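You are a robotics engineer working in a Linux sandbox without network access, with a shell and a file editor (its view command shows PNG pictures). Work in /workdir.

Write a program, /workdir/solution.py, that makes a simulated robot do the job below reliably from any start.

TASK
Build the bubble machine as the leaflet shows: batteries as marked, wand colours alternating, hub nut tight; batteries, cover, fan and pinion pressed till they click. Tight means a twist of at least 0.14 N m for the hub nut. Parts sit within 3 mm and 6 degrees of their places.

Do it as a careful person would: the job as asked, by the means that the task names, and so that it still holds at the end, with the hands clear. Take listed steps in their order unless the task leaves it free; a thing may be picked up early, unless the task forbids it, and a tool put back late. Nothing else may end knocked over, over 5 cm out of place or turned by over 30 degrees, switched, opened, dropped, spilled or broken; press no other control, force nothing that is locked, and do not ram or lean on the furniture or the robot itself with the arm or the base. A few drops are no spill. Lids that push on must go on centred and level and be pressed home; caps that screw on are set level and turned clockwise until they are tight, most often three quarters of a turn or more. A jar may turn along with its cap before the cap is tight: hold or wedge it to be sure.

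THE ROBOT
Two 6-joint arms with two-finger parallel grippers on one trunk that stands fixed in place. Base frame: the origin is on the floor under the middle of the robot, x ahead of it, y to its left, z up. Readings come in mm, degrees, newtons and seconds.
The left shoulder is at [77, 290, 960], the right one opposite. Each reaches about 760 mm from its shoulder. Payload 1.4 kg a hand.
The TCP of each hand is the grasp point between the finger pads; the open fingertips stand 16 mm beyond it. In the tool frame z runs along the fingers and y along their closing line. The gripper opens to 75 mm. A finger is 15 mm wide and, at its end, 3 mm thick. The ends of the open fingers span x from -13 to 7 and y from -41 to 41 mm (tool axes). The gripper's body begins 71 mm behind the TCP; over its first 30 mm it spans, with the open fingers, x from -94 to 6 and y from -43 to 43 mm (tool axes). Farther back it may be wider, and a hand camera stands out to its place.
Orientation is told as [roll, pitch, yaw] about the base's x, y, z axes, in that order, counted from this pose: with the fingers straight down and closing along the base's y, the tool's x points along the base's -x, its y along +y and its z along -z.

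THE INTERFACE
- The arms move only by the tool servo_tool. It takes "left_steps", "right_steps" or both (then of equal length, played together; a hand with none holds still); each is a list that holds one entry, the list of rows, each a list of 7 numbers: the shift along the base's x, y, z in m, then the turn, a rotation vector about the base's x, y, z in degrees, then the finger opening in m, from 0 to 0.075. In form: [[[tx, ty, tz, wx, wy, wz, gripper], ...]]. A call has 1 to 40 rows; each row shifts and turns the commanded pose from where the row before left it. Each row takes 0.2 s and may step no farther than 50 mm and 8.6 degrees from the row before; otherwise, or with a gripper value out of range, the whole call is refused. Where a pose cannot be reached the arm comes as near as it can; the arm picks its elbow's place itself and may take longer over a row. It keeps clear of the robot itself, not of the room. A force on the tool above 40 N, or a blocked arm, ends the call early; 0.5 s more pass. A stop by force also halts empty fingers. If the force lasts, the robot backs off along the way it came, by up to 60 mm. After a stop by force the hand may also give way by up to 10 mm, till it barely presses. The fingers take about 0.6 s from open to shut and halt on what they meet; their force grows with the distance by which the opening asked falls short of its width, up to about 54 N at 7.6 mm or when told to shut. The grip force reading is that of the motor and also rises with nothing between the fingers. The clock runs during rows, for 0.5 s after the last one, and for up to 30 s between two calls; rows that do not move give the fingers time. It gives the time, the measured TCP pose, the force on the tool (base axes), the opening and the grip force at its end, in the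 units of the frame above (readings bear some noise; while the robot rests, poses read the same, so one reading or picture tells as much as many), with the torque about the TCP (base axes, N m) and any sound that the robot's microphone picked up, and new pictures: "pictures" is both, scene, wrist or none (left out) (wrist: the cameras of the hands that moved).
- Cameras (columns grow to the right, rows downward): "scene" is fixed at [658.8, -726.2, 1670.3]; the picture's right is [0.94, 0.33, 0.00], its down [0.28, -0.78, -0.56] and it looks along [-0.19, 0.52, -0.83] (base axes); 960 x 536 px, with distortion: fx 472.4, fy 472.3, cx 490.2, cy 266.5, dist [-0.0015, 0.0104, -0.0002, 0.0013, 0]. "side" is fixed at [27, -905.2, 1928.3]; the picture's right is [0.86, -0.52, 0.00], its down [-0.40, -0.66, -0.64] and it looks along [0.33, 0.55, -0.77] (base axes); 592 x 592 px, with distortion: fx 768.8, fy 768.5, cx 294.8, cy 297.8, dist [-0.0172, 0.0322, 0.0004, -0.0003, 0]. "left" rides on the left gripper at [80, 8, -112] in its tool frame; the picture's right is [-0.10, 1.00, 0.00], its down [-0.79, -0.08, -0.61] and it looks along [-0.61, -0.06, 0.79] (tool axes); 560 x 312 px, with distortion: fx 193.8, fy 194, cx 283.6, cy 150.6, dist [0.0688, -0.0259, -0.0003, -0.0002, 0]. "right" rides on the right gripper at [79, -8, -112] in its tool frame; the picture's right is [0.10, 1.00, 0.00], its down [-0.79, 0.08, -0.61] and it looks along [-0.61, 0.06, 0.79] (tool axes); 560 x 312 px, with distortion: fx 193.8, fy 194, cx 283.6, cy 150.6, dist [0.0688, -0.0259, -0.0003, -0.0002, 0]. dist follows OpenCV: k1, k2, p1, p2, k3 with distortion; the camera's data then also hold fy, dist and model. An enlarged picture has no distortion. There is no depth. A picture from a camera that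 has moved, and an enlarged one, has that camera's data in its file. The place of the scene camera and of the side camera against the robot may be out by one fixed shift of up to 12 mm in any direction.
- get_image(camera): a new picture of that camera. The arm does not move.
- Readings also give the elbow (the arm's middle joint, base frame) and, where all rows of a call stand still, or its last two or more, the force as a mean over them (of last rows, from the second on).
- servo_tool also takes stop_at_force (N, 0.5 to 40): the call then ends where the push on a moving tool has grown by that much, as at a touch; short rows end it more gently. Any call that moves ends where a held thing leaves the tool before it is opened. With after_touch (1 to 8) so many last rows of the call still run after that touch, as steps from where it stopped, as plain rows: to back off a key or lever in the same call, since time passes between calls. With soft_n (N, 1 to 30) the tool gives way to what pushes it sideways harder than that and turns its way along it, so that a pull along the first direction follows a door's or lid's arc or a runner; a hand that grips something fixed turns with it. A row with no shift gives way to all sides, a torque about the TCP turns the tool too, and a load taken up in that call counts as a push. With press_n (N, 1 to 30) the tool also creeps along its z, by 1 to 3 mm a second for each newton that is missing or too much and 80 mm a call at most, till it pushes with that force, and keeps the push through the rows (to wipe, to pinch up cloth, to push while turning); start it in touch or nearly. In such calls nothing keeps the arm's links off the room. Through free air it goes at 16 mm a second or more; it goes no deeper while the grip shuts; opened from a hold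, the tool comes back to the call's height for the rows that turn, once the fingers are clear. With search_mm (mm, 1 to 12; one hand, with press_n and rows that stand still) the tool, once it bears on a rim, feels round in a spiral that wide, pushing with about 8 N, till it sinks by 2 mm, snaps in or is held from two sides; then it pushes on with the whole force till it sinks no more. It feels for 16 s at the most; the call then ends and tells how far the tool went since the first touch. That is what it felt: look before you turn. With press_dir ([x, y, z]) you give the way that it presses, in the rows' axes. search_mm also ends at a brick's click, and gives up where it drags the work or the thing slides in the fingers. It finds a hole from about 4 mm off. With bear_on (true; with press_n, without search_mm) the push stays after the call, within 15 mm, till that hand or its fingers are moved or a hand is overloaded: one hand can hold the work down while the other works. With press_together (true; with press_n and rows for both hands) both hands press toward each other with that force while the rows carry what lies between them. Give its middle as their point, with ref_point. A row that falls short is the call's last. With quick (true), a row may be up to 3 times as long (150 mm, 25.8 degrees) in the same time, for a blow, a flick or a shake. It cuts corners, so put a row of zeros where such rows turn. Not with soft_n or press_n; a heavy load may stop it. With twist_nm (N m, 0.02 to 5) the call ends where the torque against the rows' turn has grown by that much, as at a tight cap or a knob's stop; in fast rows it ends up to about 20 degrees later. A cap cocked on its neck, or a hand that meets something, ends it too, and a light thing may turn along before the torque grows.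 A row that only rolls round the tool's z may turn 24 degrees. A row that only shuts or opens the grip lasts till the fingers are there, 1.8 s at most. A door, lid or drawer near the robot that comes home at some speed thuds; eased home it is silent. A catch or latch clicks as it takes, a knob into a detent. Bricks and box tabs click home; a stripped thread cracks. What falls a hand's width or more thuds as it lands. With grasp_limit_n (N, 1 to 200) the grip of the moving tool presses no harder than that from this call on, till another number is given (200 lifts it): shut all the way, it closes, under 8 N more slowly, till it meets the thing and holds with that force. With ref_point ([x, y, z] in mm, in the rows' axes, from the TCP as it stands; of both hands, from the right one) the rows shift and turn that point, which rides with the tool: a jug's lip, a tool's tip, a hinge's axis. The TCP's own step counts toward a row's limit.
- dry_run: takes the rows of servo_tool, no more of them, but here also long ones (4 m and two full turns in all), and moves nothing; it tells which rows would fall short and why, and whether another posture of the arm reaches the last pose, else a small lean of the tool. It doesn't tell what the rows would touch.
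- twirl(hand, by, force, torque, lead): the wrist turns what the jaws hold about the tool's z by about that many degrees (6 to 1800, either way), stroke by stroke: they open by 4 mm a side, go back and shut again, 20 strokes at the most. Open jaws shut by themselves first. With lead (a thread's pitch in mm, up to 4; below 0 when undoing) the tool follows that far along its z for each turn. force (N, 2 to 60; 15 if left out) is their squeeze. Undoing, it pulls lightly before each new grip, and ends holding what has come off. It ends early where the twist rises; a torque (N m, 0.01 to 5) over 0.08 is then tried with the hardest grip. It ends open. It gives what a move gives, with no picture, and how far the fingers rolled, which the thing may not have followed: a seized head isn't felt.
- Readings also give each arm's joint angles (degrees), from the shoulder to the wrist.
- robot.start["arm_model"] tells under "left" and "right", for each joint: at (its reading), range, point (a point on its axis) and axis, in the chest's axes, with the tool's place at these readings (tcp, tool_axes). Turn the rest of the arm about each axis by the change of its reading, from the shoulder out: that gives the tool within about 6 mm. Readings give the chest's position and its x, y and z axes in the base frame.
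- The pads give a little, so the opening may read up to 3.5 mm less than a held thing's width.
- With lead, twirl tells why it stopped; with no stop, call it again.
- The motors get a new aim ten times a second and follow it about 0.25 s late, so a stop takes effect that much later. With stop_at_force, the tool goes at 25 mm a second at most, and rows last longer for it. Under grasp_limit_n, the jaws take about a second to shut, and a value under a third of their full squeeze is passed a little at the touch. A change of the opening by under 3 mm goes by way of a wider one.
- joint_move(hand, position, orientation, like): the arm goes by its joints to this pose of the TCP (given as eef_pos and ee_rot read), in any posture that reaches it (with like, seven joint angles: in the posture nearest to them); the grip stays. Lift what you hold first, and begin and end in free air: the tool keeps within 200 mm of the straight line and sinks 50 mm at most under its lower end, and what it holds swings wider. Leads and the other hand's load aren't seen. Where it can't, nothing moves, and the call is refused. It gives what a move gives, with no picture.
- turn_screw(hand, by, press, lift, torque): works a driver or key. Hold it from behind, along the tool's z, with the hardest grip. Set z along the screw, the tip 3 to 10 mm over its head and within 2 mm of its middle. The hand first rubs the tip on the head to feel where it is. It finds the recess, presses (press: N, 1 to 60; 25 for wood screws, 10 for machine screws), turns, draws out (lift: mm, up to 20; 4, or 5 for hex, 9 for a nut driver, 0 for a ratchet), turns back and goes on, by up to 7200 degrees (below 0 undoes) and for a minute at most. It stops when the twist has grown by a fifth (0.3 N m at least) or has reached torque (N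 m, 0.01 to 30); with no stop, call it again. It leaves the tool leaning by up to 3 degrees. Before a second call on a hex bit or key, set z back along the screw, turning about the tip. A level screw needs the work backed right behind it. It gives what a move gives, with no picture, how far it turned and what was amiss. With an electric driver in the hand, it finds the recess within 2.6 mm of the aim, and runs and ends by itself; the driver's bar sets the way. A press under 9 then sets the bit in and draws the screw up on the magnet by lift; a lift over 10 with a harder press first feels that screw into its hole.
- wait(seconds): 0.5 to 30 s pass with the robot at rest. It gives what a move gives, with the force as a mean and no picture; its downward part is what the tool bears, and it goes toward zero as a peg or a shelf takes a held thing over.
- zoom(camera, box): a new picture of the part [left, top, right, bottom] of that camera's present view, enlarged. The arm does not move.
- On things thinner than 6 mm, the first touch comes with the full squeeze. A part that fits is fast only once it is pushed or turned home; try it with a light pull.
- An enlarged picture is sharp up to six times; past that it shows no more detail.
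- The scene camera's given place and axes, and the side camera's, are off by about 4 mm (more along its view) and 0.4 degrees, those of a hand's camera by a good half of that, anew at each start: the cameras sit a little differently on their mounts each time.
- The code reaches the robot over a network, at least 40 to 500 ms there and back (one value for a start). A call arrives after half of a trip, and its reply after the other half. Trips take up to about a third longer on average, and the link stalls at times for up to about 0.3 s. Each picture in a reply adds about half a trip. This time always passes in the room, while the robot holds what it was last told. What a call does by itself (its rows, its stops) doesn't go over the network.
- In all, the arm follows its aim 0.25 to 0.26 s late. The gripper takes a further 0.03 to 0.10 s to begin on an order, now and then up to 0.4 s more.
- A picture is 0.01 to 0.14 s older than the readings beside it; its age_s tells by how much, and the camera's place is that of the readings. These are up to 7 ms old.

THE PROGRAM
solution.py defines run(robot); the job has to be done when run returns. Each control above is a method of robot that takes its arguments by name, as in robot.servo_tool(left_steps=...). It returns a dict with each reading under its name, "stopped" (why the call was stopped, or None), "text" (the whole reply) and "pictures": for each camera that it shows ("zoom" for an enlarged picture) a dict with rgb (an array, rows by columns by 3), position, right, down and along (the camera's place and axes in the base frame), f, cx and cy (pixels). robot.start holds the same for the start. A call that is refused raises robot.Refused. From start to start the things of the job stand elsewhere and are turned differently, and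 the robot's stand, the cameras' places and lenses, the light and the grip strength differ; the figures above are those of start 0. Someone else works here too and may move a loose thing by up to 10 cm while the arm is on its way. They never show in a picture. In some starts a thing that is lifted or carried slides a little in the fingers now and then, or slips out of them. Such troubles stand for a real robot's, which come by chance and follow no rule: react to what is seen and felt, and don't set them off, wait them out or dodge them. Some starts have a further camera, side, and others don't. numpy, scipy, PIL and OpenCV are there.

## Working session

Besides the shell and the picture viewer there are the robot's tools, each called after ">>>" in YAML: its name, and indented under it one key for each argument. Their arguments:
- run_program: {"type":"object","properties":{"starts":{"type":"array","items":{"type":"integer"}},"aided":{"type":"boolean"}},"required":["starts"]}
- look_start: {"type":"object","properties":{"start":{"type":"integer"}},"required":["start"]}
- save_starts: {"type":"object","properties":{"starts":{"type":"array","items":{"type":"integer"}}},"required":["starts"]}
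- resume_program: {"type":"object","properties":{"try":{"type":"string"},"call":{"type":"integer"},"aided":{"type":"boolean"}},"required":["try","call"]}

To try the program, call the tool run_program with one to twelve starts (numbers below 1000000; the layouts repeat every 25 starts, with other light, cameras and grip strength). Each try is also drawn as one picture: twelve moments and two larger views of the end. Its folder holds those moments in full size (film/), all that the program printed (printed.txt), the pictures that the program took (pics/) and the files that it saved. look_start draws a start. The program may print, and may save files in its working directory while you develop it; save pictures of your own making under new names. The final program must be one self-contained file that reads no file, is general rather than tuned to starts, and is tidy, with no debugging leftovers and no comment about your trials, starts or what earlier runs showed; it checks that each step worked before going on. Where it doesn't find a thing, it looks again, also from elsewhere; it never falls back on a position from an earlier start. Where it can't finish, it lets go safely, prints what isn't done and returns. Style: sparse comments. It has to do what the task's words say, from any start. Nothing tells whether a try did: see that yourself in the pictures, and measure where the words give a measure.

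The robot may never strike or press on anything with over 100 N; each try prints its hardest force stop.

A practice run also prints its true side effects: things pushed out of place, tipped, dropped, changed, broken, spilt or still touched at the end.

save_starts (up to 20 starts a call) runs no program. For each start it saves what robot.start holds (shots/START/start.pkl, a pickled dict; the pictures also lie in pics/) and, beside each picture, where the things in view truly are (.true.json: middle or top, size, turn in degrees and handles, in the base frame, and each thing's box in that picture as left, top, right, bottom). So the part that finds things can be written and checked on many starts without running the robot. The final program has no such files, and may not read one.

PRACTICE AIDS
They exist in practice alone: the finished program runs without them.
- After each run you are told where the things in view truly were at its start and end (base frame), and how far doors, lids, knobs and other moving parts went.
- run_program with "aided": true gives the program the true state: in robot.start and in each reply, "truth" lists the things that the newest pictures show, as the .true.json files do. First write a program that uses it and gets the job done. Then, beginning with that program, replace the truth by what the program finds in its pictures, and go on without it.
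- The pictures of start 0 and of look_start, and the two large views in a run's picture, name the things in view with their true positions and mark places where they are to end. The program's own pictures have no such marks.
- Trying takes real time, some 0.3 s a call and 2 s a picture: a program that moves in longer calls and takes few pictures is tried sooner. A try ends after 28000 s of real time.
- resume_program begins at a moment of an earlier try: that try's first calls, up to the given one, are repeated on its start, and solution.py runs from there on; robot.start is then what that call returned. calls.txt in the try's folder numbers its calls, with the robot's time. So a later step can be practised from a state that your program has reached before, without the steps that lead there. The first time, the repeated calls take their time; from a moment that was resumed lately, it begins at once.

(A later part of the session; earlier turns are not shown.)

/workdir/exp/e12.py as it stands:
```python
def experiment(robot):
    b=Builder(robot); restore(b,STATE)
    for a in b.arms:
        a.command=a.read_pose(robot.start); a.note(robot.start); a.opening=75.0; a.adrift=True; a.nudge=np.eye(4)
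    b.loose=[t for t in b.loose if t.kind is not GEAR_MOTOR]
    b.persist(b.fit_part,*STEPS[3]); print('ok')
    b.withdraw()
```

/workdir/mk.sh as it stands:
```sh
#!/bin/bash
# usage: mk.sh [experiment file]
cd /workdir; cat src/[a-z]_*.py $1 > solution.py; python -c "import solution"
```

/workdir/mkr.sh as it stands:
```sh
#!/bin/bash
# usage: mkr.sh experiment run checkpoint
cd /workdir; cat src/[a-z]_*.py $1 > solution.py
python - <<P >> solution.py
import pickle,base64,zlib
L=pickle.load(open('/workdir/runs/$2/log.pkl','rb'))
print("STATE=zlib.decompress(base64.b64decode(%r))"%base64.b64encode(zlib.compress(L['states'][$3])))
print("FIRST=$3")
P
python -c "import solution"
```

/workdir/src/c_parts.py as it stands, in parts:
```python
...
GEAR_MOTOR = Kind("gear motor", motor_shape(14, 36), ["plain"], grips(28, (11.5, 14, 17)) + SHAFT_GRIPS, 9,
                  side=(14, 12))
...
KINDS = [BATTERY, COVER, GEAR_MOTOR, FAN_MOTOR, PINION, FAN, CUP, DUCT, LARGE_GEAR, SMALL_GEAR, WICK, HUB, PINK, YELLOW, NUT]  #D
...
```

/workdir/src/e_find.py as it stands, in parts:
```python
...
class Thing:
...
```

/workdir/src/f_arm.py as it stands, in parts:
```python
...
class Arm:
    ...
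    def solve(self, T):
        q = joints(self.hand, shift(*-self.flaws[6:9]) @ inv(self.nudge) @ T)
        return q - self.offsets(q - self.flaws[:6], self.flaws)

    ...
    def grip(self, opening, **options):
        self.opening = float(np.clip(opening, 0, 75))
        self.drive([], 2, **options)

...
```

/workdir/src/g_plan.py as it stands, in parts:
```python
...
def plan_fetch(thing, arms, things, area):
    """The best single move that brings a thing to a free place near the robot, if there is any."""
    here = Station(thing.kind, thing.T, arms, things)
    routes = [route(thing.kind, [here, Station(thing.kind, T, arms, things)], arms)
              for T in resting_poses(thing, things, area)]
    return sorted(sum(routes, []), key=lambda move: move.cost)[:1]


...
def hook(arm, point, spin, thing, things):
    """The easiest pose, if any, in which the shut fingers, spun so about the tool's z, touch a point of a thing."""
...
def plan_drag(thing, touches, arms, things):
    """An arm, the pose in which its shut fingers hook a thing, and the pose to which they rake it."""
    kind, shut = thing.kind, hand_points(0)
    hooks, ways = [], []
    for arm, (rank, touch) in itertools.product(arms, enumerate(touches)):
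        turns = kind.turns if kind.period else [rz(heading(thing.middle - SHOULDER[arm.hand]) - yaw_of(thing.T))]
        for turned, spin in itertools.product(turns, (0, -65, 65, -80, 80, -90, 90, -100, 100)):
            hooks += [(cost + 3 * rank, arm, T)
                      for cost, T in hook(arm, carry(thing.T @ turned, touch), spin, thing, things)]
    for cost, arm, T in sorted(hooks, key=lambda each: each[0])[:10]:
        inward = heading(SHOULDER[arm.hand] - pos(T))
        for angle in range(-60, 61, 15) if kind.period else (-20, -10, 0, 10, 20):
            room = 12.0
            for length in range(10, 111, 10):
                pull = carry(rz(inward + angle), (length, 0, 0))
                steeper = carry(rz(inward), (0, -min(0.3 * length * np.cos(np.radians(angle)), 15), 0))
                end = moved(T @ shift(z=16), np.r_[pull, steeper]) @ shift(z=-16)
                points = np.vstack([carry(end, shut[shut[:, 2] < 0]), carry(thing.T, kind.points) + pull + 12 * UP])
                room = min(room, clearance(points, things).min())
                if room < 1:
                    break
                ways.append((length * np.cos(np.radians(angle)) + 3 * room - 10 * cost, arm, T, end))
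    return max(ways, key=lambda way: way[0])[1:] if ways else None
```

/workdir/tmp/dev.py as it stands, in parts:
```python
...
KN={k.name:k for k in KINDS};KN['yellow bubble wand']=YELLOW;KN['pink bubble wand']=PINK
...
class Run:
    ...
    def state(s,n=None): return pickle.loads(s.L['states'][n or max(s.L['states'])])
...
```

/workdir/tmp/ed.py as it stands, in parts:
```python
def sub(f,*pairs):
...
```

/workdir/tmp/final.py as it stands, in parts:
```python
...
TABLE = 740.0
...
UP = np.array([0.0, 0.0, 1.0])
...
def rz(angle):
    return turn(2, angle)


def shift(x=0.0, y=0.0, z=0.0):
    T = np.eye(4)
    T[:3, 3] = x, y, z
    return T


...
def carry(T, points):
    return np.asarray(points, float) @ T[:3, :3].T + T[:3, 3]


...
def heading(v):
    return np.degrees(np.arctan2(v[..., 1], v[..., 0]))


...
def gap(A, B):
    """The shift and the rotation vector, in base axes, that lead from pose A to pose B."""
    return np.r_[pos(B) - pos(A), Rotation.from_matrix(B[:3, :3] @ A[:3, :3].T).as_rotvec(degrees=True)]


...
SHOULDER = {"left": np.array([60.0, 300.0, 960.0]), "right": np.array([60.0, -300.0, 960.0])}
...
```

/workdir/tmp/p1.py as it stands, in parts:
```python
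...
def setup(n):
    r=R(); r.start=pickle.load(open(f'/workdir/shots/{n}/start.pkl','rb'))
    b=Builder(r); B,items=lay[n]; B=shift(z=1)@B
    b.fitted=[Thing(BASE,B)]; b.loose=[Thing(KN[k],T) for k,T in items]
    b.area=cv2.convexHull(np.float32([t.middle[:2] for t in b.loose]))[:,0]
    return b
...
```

View /workdir/tmp/m.png

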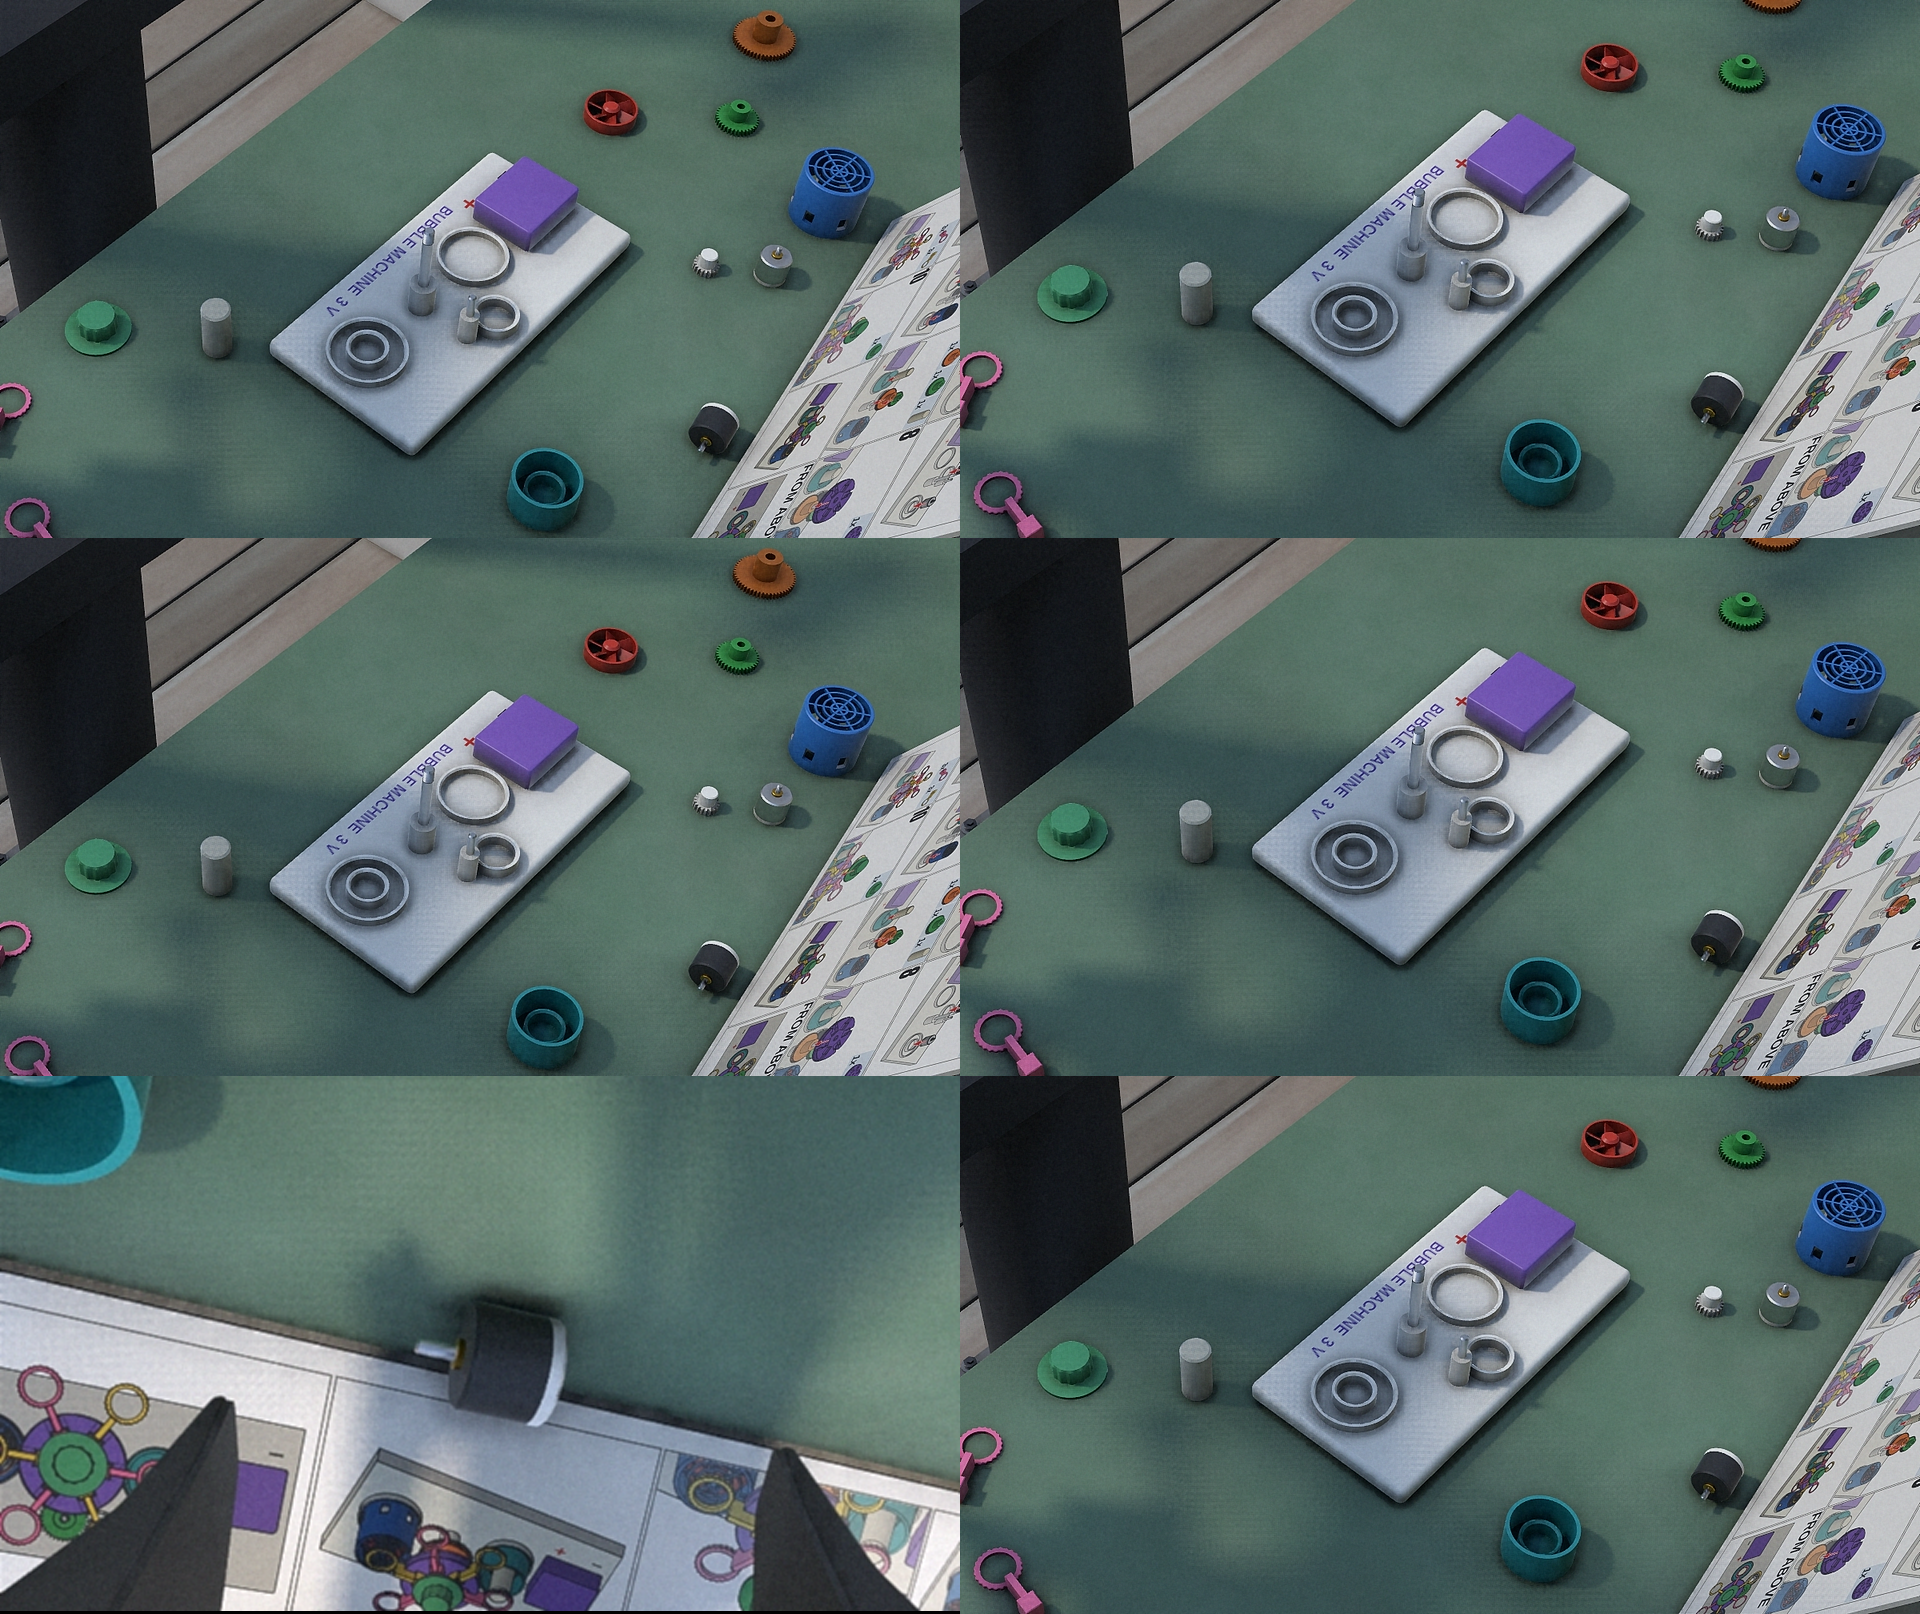

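```bash
cd /workdir/tmp && grep -n "^class Thing" -A22 ../src/*.py | cut -d- -f3- && diff -rq ../src src_bak7; grep -n "touches" ../src/[gi]_*.py
```

```text
../src/e_find.py:26:class Thing:
    def __init__(self, kind, T, score=1.0, parent=None):
        self.kind, self.T, self.score, self.parent = kind, T, score, parent

    @property
    def body(self):
        return self.kind.shape, self.T

    @property
    def middle(self):
        return carry(self.T, self.kind.middle)


def clearance(points, things):
    """Each point's distance from the table and from these things."""
    room = points[:, 2] - TABLE
    for thing in things:
        near = norm(points - thing.middle, axis=1) < thing.kind.radius + 25
        if near.any():
            room[near] = np.minimum(room[near], thing.kind.shape.distance(carry(inv(thing.T), points[near])))
    return room


Files ../src/c_parts.py and src_bak7/c_parts.py differ
Files ../src/i_build.py and src_bak7/i_build.py differ
../src/g_plan.py:153:def plan_drag(thing, touches, arms, things):
../src/g_plan.py:157:    for arm, (rank, touch) in itertools.product(arms, enumerate(touches)):
../src/i_build.py:118:        touches = thing.kind.touches[:1] if moves else np.roll(thing.kind.touches, -tries, 0)
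../src/i_build.py:119:        way = plan_drag(thing, touches, self.arms, self.besides(thing))
```

```bash
cd /workdir/tmp && cat > e4.py <<'E'
from ed import sub
sub('e_find.py',('''        return carry(self.T, self.kind.middle)
''','''        return carry(self.T, self.kind.middle)

    @property
    def height(self):
        return np.ptp(carry(self.T, self.kind.points)[:, 2])
'''))
sub('g_plan.py',(('''        turns = kind.turns if kind.period else''','''    for cost, arm, T in sorted(hooks'''),
'''        foot = shift(*thing.middle - thing.height / 2 * UP) @ rz(heading(thing.middle - SHOULDER[arm.hand]))
        frames = thing.T @ kind.turns if kind.period else [foot]
        for frame, spin in itertools.product(frames, (0, -65, 65, -80, 80, -90, 90, -100, 100)):
            hooks += [(cost + 3 * rank, arm, T) for cost, T in hook(arm, carry(frame, touch), spin, thing, things)]
'''))
sub('i_build.py',('''        touches = thing.kind.touches[:1] if moves else np.roll(thing.kind.touches, -tries, 0)
''','''        brow = thing.height * np.array([0.3, 0, 0.9])
        touches = thing.kind.touches[:1] if moves else np.roll(thing.kind.touches or [brow], -tries, 0)
'''))
E
python e4.py; cat > p11.py <<'E'
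from p1 import *
b=setup(17); R_=Run('029_start92'); s=R_.state(165)
un=lambda t:t and Thing(KN[t[0]],t[1],t[2])
b.fitted=[un(t) for t in s['fitted']]; b.loose=[un(t) for t in s['loose'] if t[0]!='gear motor']; b.area=s['rest']['area']
for a,d in zip(b.arms,s['arms']): a.__dict__.update(d); a.nudge=np.eye(4)
for k in KINDS:
    t=Thing(k,k.rests[0]); print(k.name,(t.middle-t.height/2*UP).round(1),end='; ')
print()
kind=GEAR_MOTOR
for y in (-200,-100,-30,30,100,200):
    t=Thing(kind,shift(730,y,TABLE)@rz(-81)@shift(-6)@kind.rests[1])
    m=plan_fetch(t,b.arms,b.things,b.area)
    w=plan_drag(t,[t.height*np.array([.3,0,.9])],b.arms,b.things)
    print(y,m and (m[0].arm.hand,m[0].grip.width,m[0].cost),w and (w[0].hand,w[0].solve(w[1]),gap(w[1],w[2])))
E
python p11.py; cd ..; ./mkr.sh exp/e12.py 029_start92 165
```

```text
battery [ 0.8  0.  -0.1]; cover [ 0.2  0.1 -1.3]; gear motor [0.  0.  0.9]; fan motor [0.  0.  0.9]; pinion [0. 0. 0.]; fan [0.  0.  0.3]; wick holder [0.  0.  1.3]; fan duct [0. 0. 0.]; large gear [0. 0. 0.]; small gear [0. 0. 0.]; foam wick [0.  0.  1.5]; wand hub [0. 0. 0.]; pink wand [25.1 -0.   1. ]; yellow wand [25.1 -0.   1. ]; hub nut [0. 0. 0.]; 
-200 ('right', np.float64(24.0), np.float64(12.969977212129617)) ('right', array([  8.44,  64.68,  71.3 , -19.56,  -0.84,  -0.84]), array([-106.32,  -15.8 ,    3.34,   -2.21,   14.84,    0.  ]))
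-100 ('right', np.float64(24.0), np.float64(16.78305649881256)) ('right', array([ 21.65,  70.8 ,  70.84, -31.16,  -5.5 ,  62.12]), array([-28.91,   1.88,   2.09,  -2.48,   8.09,   0.  ]))
-30 [] ('right', array([ 17.59,  76.57,  53.93, -11.  ,   2.79, -88.52]), array([-99.68, -39.76,   3.2 ,  -5.56,  13.93,  -0.  ]))
30 [] ('left', array([-19.18,  77.5 ,  55.67, -23.19,  -2.75,  59.68]), array([-100.31,   39.62,    3.58,    5.51,   13.95,    0.  ]))
100 [] ('left', array([-18.35,  71.34,  56.93, -12.3 ,   1.3 ,  -3.39]), array([-47.67,  -3.59,   3.15,   4.04,  13.5 ,  -0.  ]))
200 [] ('left', array([-10.06,  69.35,  53.95,   1.68,   1.04,  -3.29]), array([-9.3 , -2.06,  0.6 ,  0.42,  2.79,  0.  ]))
```

```bash
cd /workdir && grep -c "brow" solution.py && tail -c 30 solution.py
```

```text
2
9/0K0X/5fwCykR/F'))
FIRST=165
```

>>> resume_program:
  try: "029_start92"
  call: 200

```text
start 92: the program ran to its end; ended at 589 s after 124 calls; force stops 0; side effects: none; picture: runs/031_start92/film.png
truly, at the start (base frame, mm): fan motor middle [681.0, 138.0, 757.0], turned 8.0 degrees; gear motor middle [372.0, 245.0, 758.0], turned 14.0 degrees; fan duct middle [678.0, 223.0, 765.0], turned -94.0 degrees; small gear middle [571.0, 269.0, 749.0], turned 138.0 degrees; large gear middle [534.0, 374.0, 753.0], turned -176.0 degrees; wick holder middle [672.0, -146.0, 755.0], turned 109.0 degrees; foam wick middle [415.0, -200.0, 763.0], turned -179.0 degrees; wand hub middle [577.0, -376.0, 745.0], turned 11.0 degrees; yellow bubble wand middle [496.0, -488.0, 748.0], turned -111.0 degrees; pink bubble wand middle [346.0, -352.0, 748.0], turned 117.0 degrees; yellow bubble wand middle [768.0, -298.0, 748.0], turned 106.0 degrees; pink bubble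 wand middle [438.0, -397.0, 748.0], turned 170.0 degrees; yellow bubble wand middle [716.0, -441.0, 748.0], turned -145.0 degrees; pink bubble wand middle [422.0, -577.0, 748.0], turned -143.0 degrees; battery middle [376.0, 85.0, 747.0], turned -68.0 degrees; battery middle [378.0, 157.0, 747.0], turned -53.0 degrees
truly, at the end (base frame, mm): fan motor middle [681.0, 138.0, 757.0], turned 8.0 degrees; gear motor middle [557.0, -56.0, 777.0], turned 47.0 degrees; fan duct middle [678.0, 223.0, 765.0], turned -94.0 degrees; small gear middle [571.0, 269.0, 749.0], turned 138.0 degrees; large gear middle [534.0, 374.0, 753.0], turned -176.0 degrees; wick holder middle [672.0, -146.0, 755.0], turned 109.0 degrees; foam wick middle [415.0, -200.0, 763.0], turned -179.0 degrees; wand hub middle [577.0, -376.0, 745.0], turned 11.0 degrees; yellow bubble wand middle [496.0, -488.0, 748.0], turned -111.0 degrees; pink bubble wand middle [346.0, -352.0, 748.0], turned 117.0 degrees; yellow bubble wand middle [768.0, -298.0, 748.0], turned 106.0 degrees; pink bubble wand middle [438.0, -397.0, 748.0], turned 170.0 degrees; yellow bubble wand middle [716.0, -441.0, 748.0], turned -145.0 degrees; pink bubble wand middle [422.0, -577.0, 748.0], turned -143.0 degrees; battery cover middle [509.0, 47.0, 770.0], turned 89.0 degrees; fan middle [489.0, 201.0, 747.0], turned -116.0 degrees
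ok
calls 289 sim 588 wall 348 cpu 41
```

```bash
cd /workdir && grep -v "locate\|pick miss\|in hand\|\] base\|lower\|press\|free" runs/031_start92/log.txt | cut -c1-210 | head -50
```

```text
[172 314s] PLAN gear motor []
[172 314s] DRAG gear motor [ 27.26  78.47  53.91 -21.9   -5.39  62.17] [-97.9   -3.94   3.58  -5.8   13.83  -0.  ] [-15.43   8.94  11.96]
[175 330s] measure gear motor #1 score 0.62 n422 d[ 2.12  1.86  1.35 -0.18 -0.03  0.44] sd[0.32 0.15 0.16 0.2  0.4  0.27]
[179 340s] touch [-4.87  3.39 -1.45 -0.24  0.37 -0.42] [1.9  0.53 2.47]
[180 346s] pulled [-18.61   0.2  -22.83  -1.92   3.52  -0.22] [ 2.05  1.38 -0.41]
[188 363s] PLAN gear motor []
[188 363s] DRAG gear motor [ 27.41  78.62  53.59 -21.73  -5.39  62.17] [-97.89  -4.2    3.58  -5.83  13.82   0.  ] [-15.43   9.04  12.11]
[190 376s] measure gear motor #4 score 0.60 n419 d[ 1.6   1.18  1.39 -0.08 -0.01  0.33] sd[0.34 0.16 0.15 0.2  0.4  0.29]
[194 386s] touch [-6.11  3.11 -1.41  0.29 -0.53 -0.02] [3.34 1.35 2.06]
[195 392s] pulled [-19.65   1.25 -22.79  -1.33   2.43   0.14] [ 1.98  1.2  -0.23]
[203 410s] PLAN gear motor []
[203 410s] DRAG gear motor [-22.77  82.9   46.93 -19.84  -3.    74.57] [-87.73  62.79   3.58   6.43  13.55   0.  ] [-14.24  10.49  20.33]
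[205 424s] NOTE adrift [ 3.47 -0.66  7.79 -0.37 -0.76 -0.84]
[206 424s] measure gear motor #7 score 0.80 n353 d[ 0.99 -0.28  0.37  0.05  0.01  1.24] sd[0.36 0.2  0.15 0.18 0.39 0.24]
[210 435s] touch [ 1.85  2.01 -2.56  1.39  0.62  1.69] [ 1.21 -0.33  0.6 ]
[211 442s] pulled [ -8.68   6.63 -16.52   3.89   3.25   1.58] [ 2.01 -1.01 -0.86]
[216 459s] PLAN gear motor [('left', 28, np.float64(13.8), array([-21.,  71.,  47.,  27., -28., -26.]), array([-35.,  44.,  98.,  32., -40., -88.])), ('left', 28, np.float64(37.4), array([-63.,  74.,  51.,  73.
[220 487s] measure gear motor #10 score 0.84 n334 d[-0.63  1.02  1.15  0.39  0.28 -0.65] sd[0.13 0.21 0.22 0.28 0.34 0.21]
[222 490s] measure gear motor #11 score 0.85 n301 d[-0.22  0.16  0.62 -0.01 -0.01  0.05] sd[0.15 0.24 0.13 0.29 0.35 0.22]
[224 492s] measure gear motor #12 score 0.81 n276 d[-1.07  0.13 -1.13  0.05  0.04  0.06] sd[0.19 0.29 0.11 0.29 0.35 0.23]
[229 496s] measure gear motor #13 score 0.81 n252 d[ 0.07 -0.08  0.56  0.14  0.1  -0.09] sd[0.24 0.37 0.09 0.29 0.35 0.25]
[231 499s] gripped 25.90 28 [-2.19  0.74  0.16]
[234 504s] slid?  #15 score 0.71 n257 d[5.96 0.03 2.88 0.01 0.01 0.04] sd[0.19 0.07 0.28 0.56 0.29 0.49]
[248 519s] PLAN gear motor [('left', 28, np.float64(23.4), array([-64.,  71.,  55.,  71.,  28., -56.]), array([-27.,  68.,  54.,  23., -48., -54.]))]
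[252 528s] measure gear motor #18 score 0.70 n406 d[-1.02 -0.02 -2.09 -0.2   0.12 -0.82] sd[0.05 0.04 0.55 0.26 0.36 0.19]
[254 532s] measure gear motor #19 score 0.70 n396 d[-1.23 -0.64  0.47 -0.03  0.02 -0.02] sd[0.04 0.04 0.35 0.28 0.36 0.18]
[256 534s] measure gear motor #20 score 0.76 n435 d[ 1.18 -0.07 -0.22  0.62 -0.35  1.61] sd[0.04 0.04 0.27 0.25 0.36 0.17]
[260 537s] measure gear motor #21 score 0.72 n434 d[-0.02 -0.08  0.11  0.23 -0.13 -0.05] sd[0.04 0.04 0.26 0.25 0.36 0.17]
[266 544s] gripped 26.60 28 [ 0.29 -0.91  0.6 ]
[270 552s] slid?  #24 score 0.63 n441 d[ -2.48   0.04   2.9    0.71 -24.4   -0.43] sd[0.16 0.05 0.28 0.39 0.31 0.61]
[275 564s] aim [-0.37  1.11 13.27  0.64  0.63  0.76] [ 1.11 -0.94  0.26]
[283 571s] seated [-0.67  0.49  2.27  0.2   0.3  -0.12] [-2.5   1.8  -0.43]
[287 574s] RESULT gear motor [-0.55 -0.07 -0.11  0.24 -0.47 -0.  ] #37 score 0.47 n527 d[-0.55 -0.07 -0.    0.   -0.   -0.  ] sd[0.05 0.04 0.   0.   0.   3.  ]
```

View /workdir/runs/031_start92/film.png

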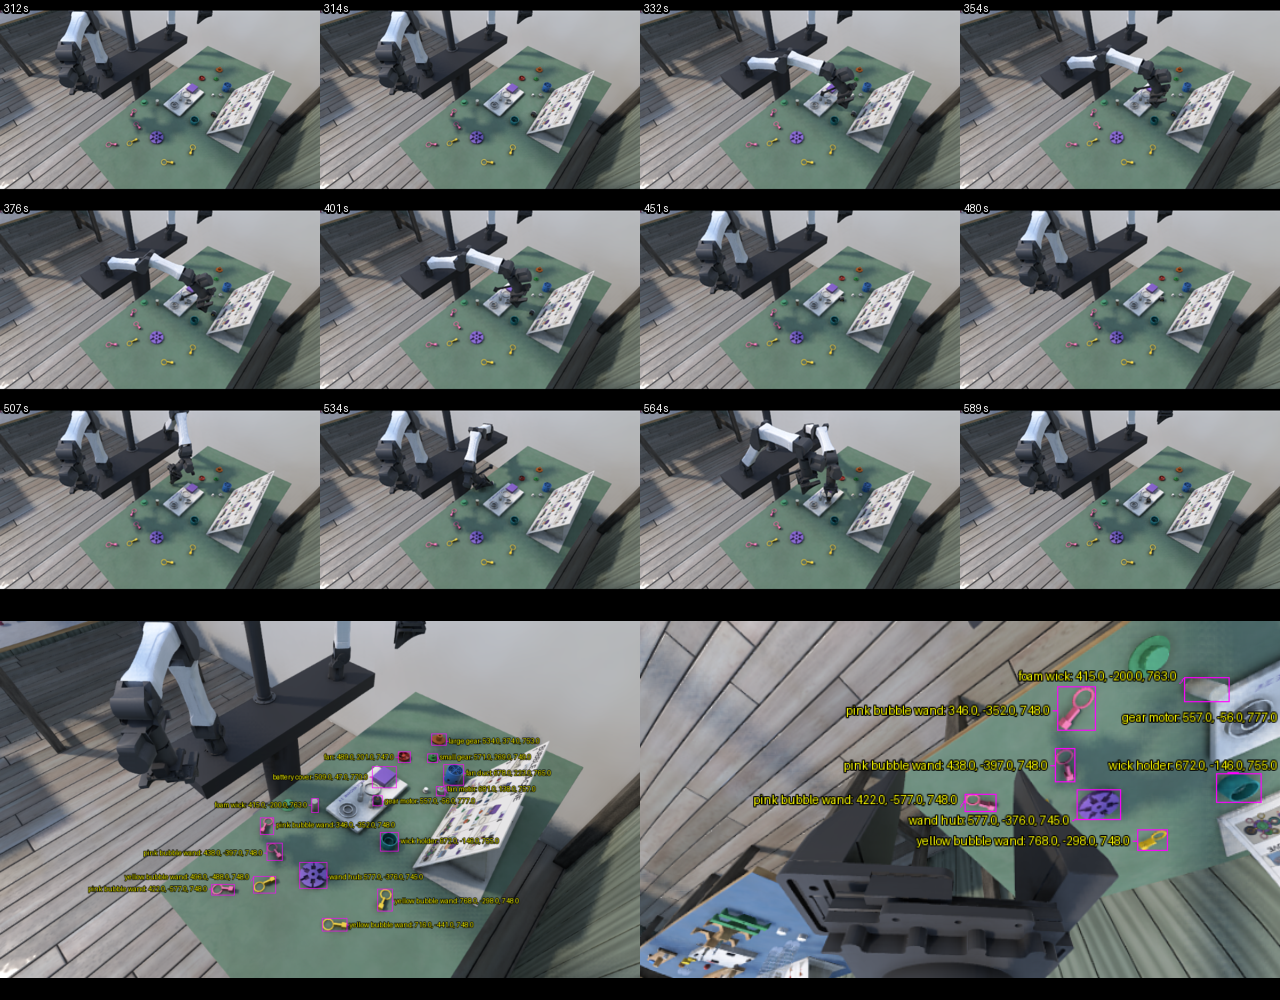

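```bash
cd /workdir && sed -i 's/np.array(\[0.3, 0, 0.9\])/np.array([0.4, 0, 0.88])/' src/i_build.py && ./mk.sh && cp -r src tmp/src_bak8 && cd tmp && (timeout 280 python p1.py 2 7 12 17 > /tmp/a.txt & timeout 280 python p1.py 0 6 8 18 > /tmp/b.txt; wait; cat /tmp/a.txt /tmp/b.txt | cut -c1-330)
```

```text
2 11s drag yellow J3=52 q6=62 [-62. 91.]; fetch yellow w5 11; yellow:lr17
7 9s pink:rr18; drag hub nut J3=50 q6=-63 [-110. 10.]
12 8s fan duct:r17; drag yellow J3=50 q6=0 [-108. 23.]
17 9s drag yellow J3=60 q6=63 [-110. -4.]; yellow:rr21; drag yellow J3=62 q6=-0 [-107. 25.]
0 7s pink:rr23
6 18s fetch pinion w13 11; drag hub nut J3=29 q6=-98 [-36. -17.]; fetch hub nut w30 22; gear motor:l40; fan motor:lr16; pinion:l21; fan:lr16; small gear:lr26; yellow:r19; pink:r20; pink:r17; yellow:r20; yellow:r17
8 12s fetch fan motor w4 21; hub:r19; yellow:r21
18 9s drag hub J3=48 q6=-63 [-107. 25.]; pink:r17
```

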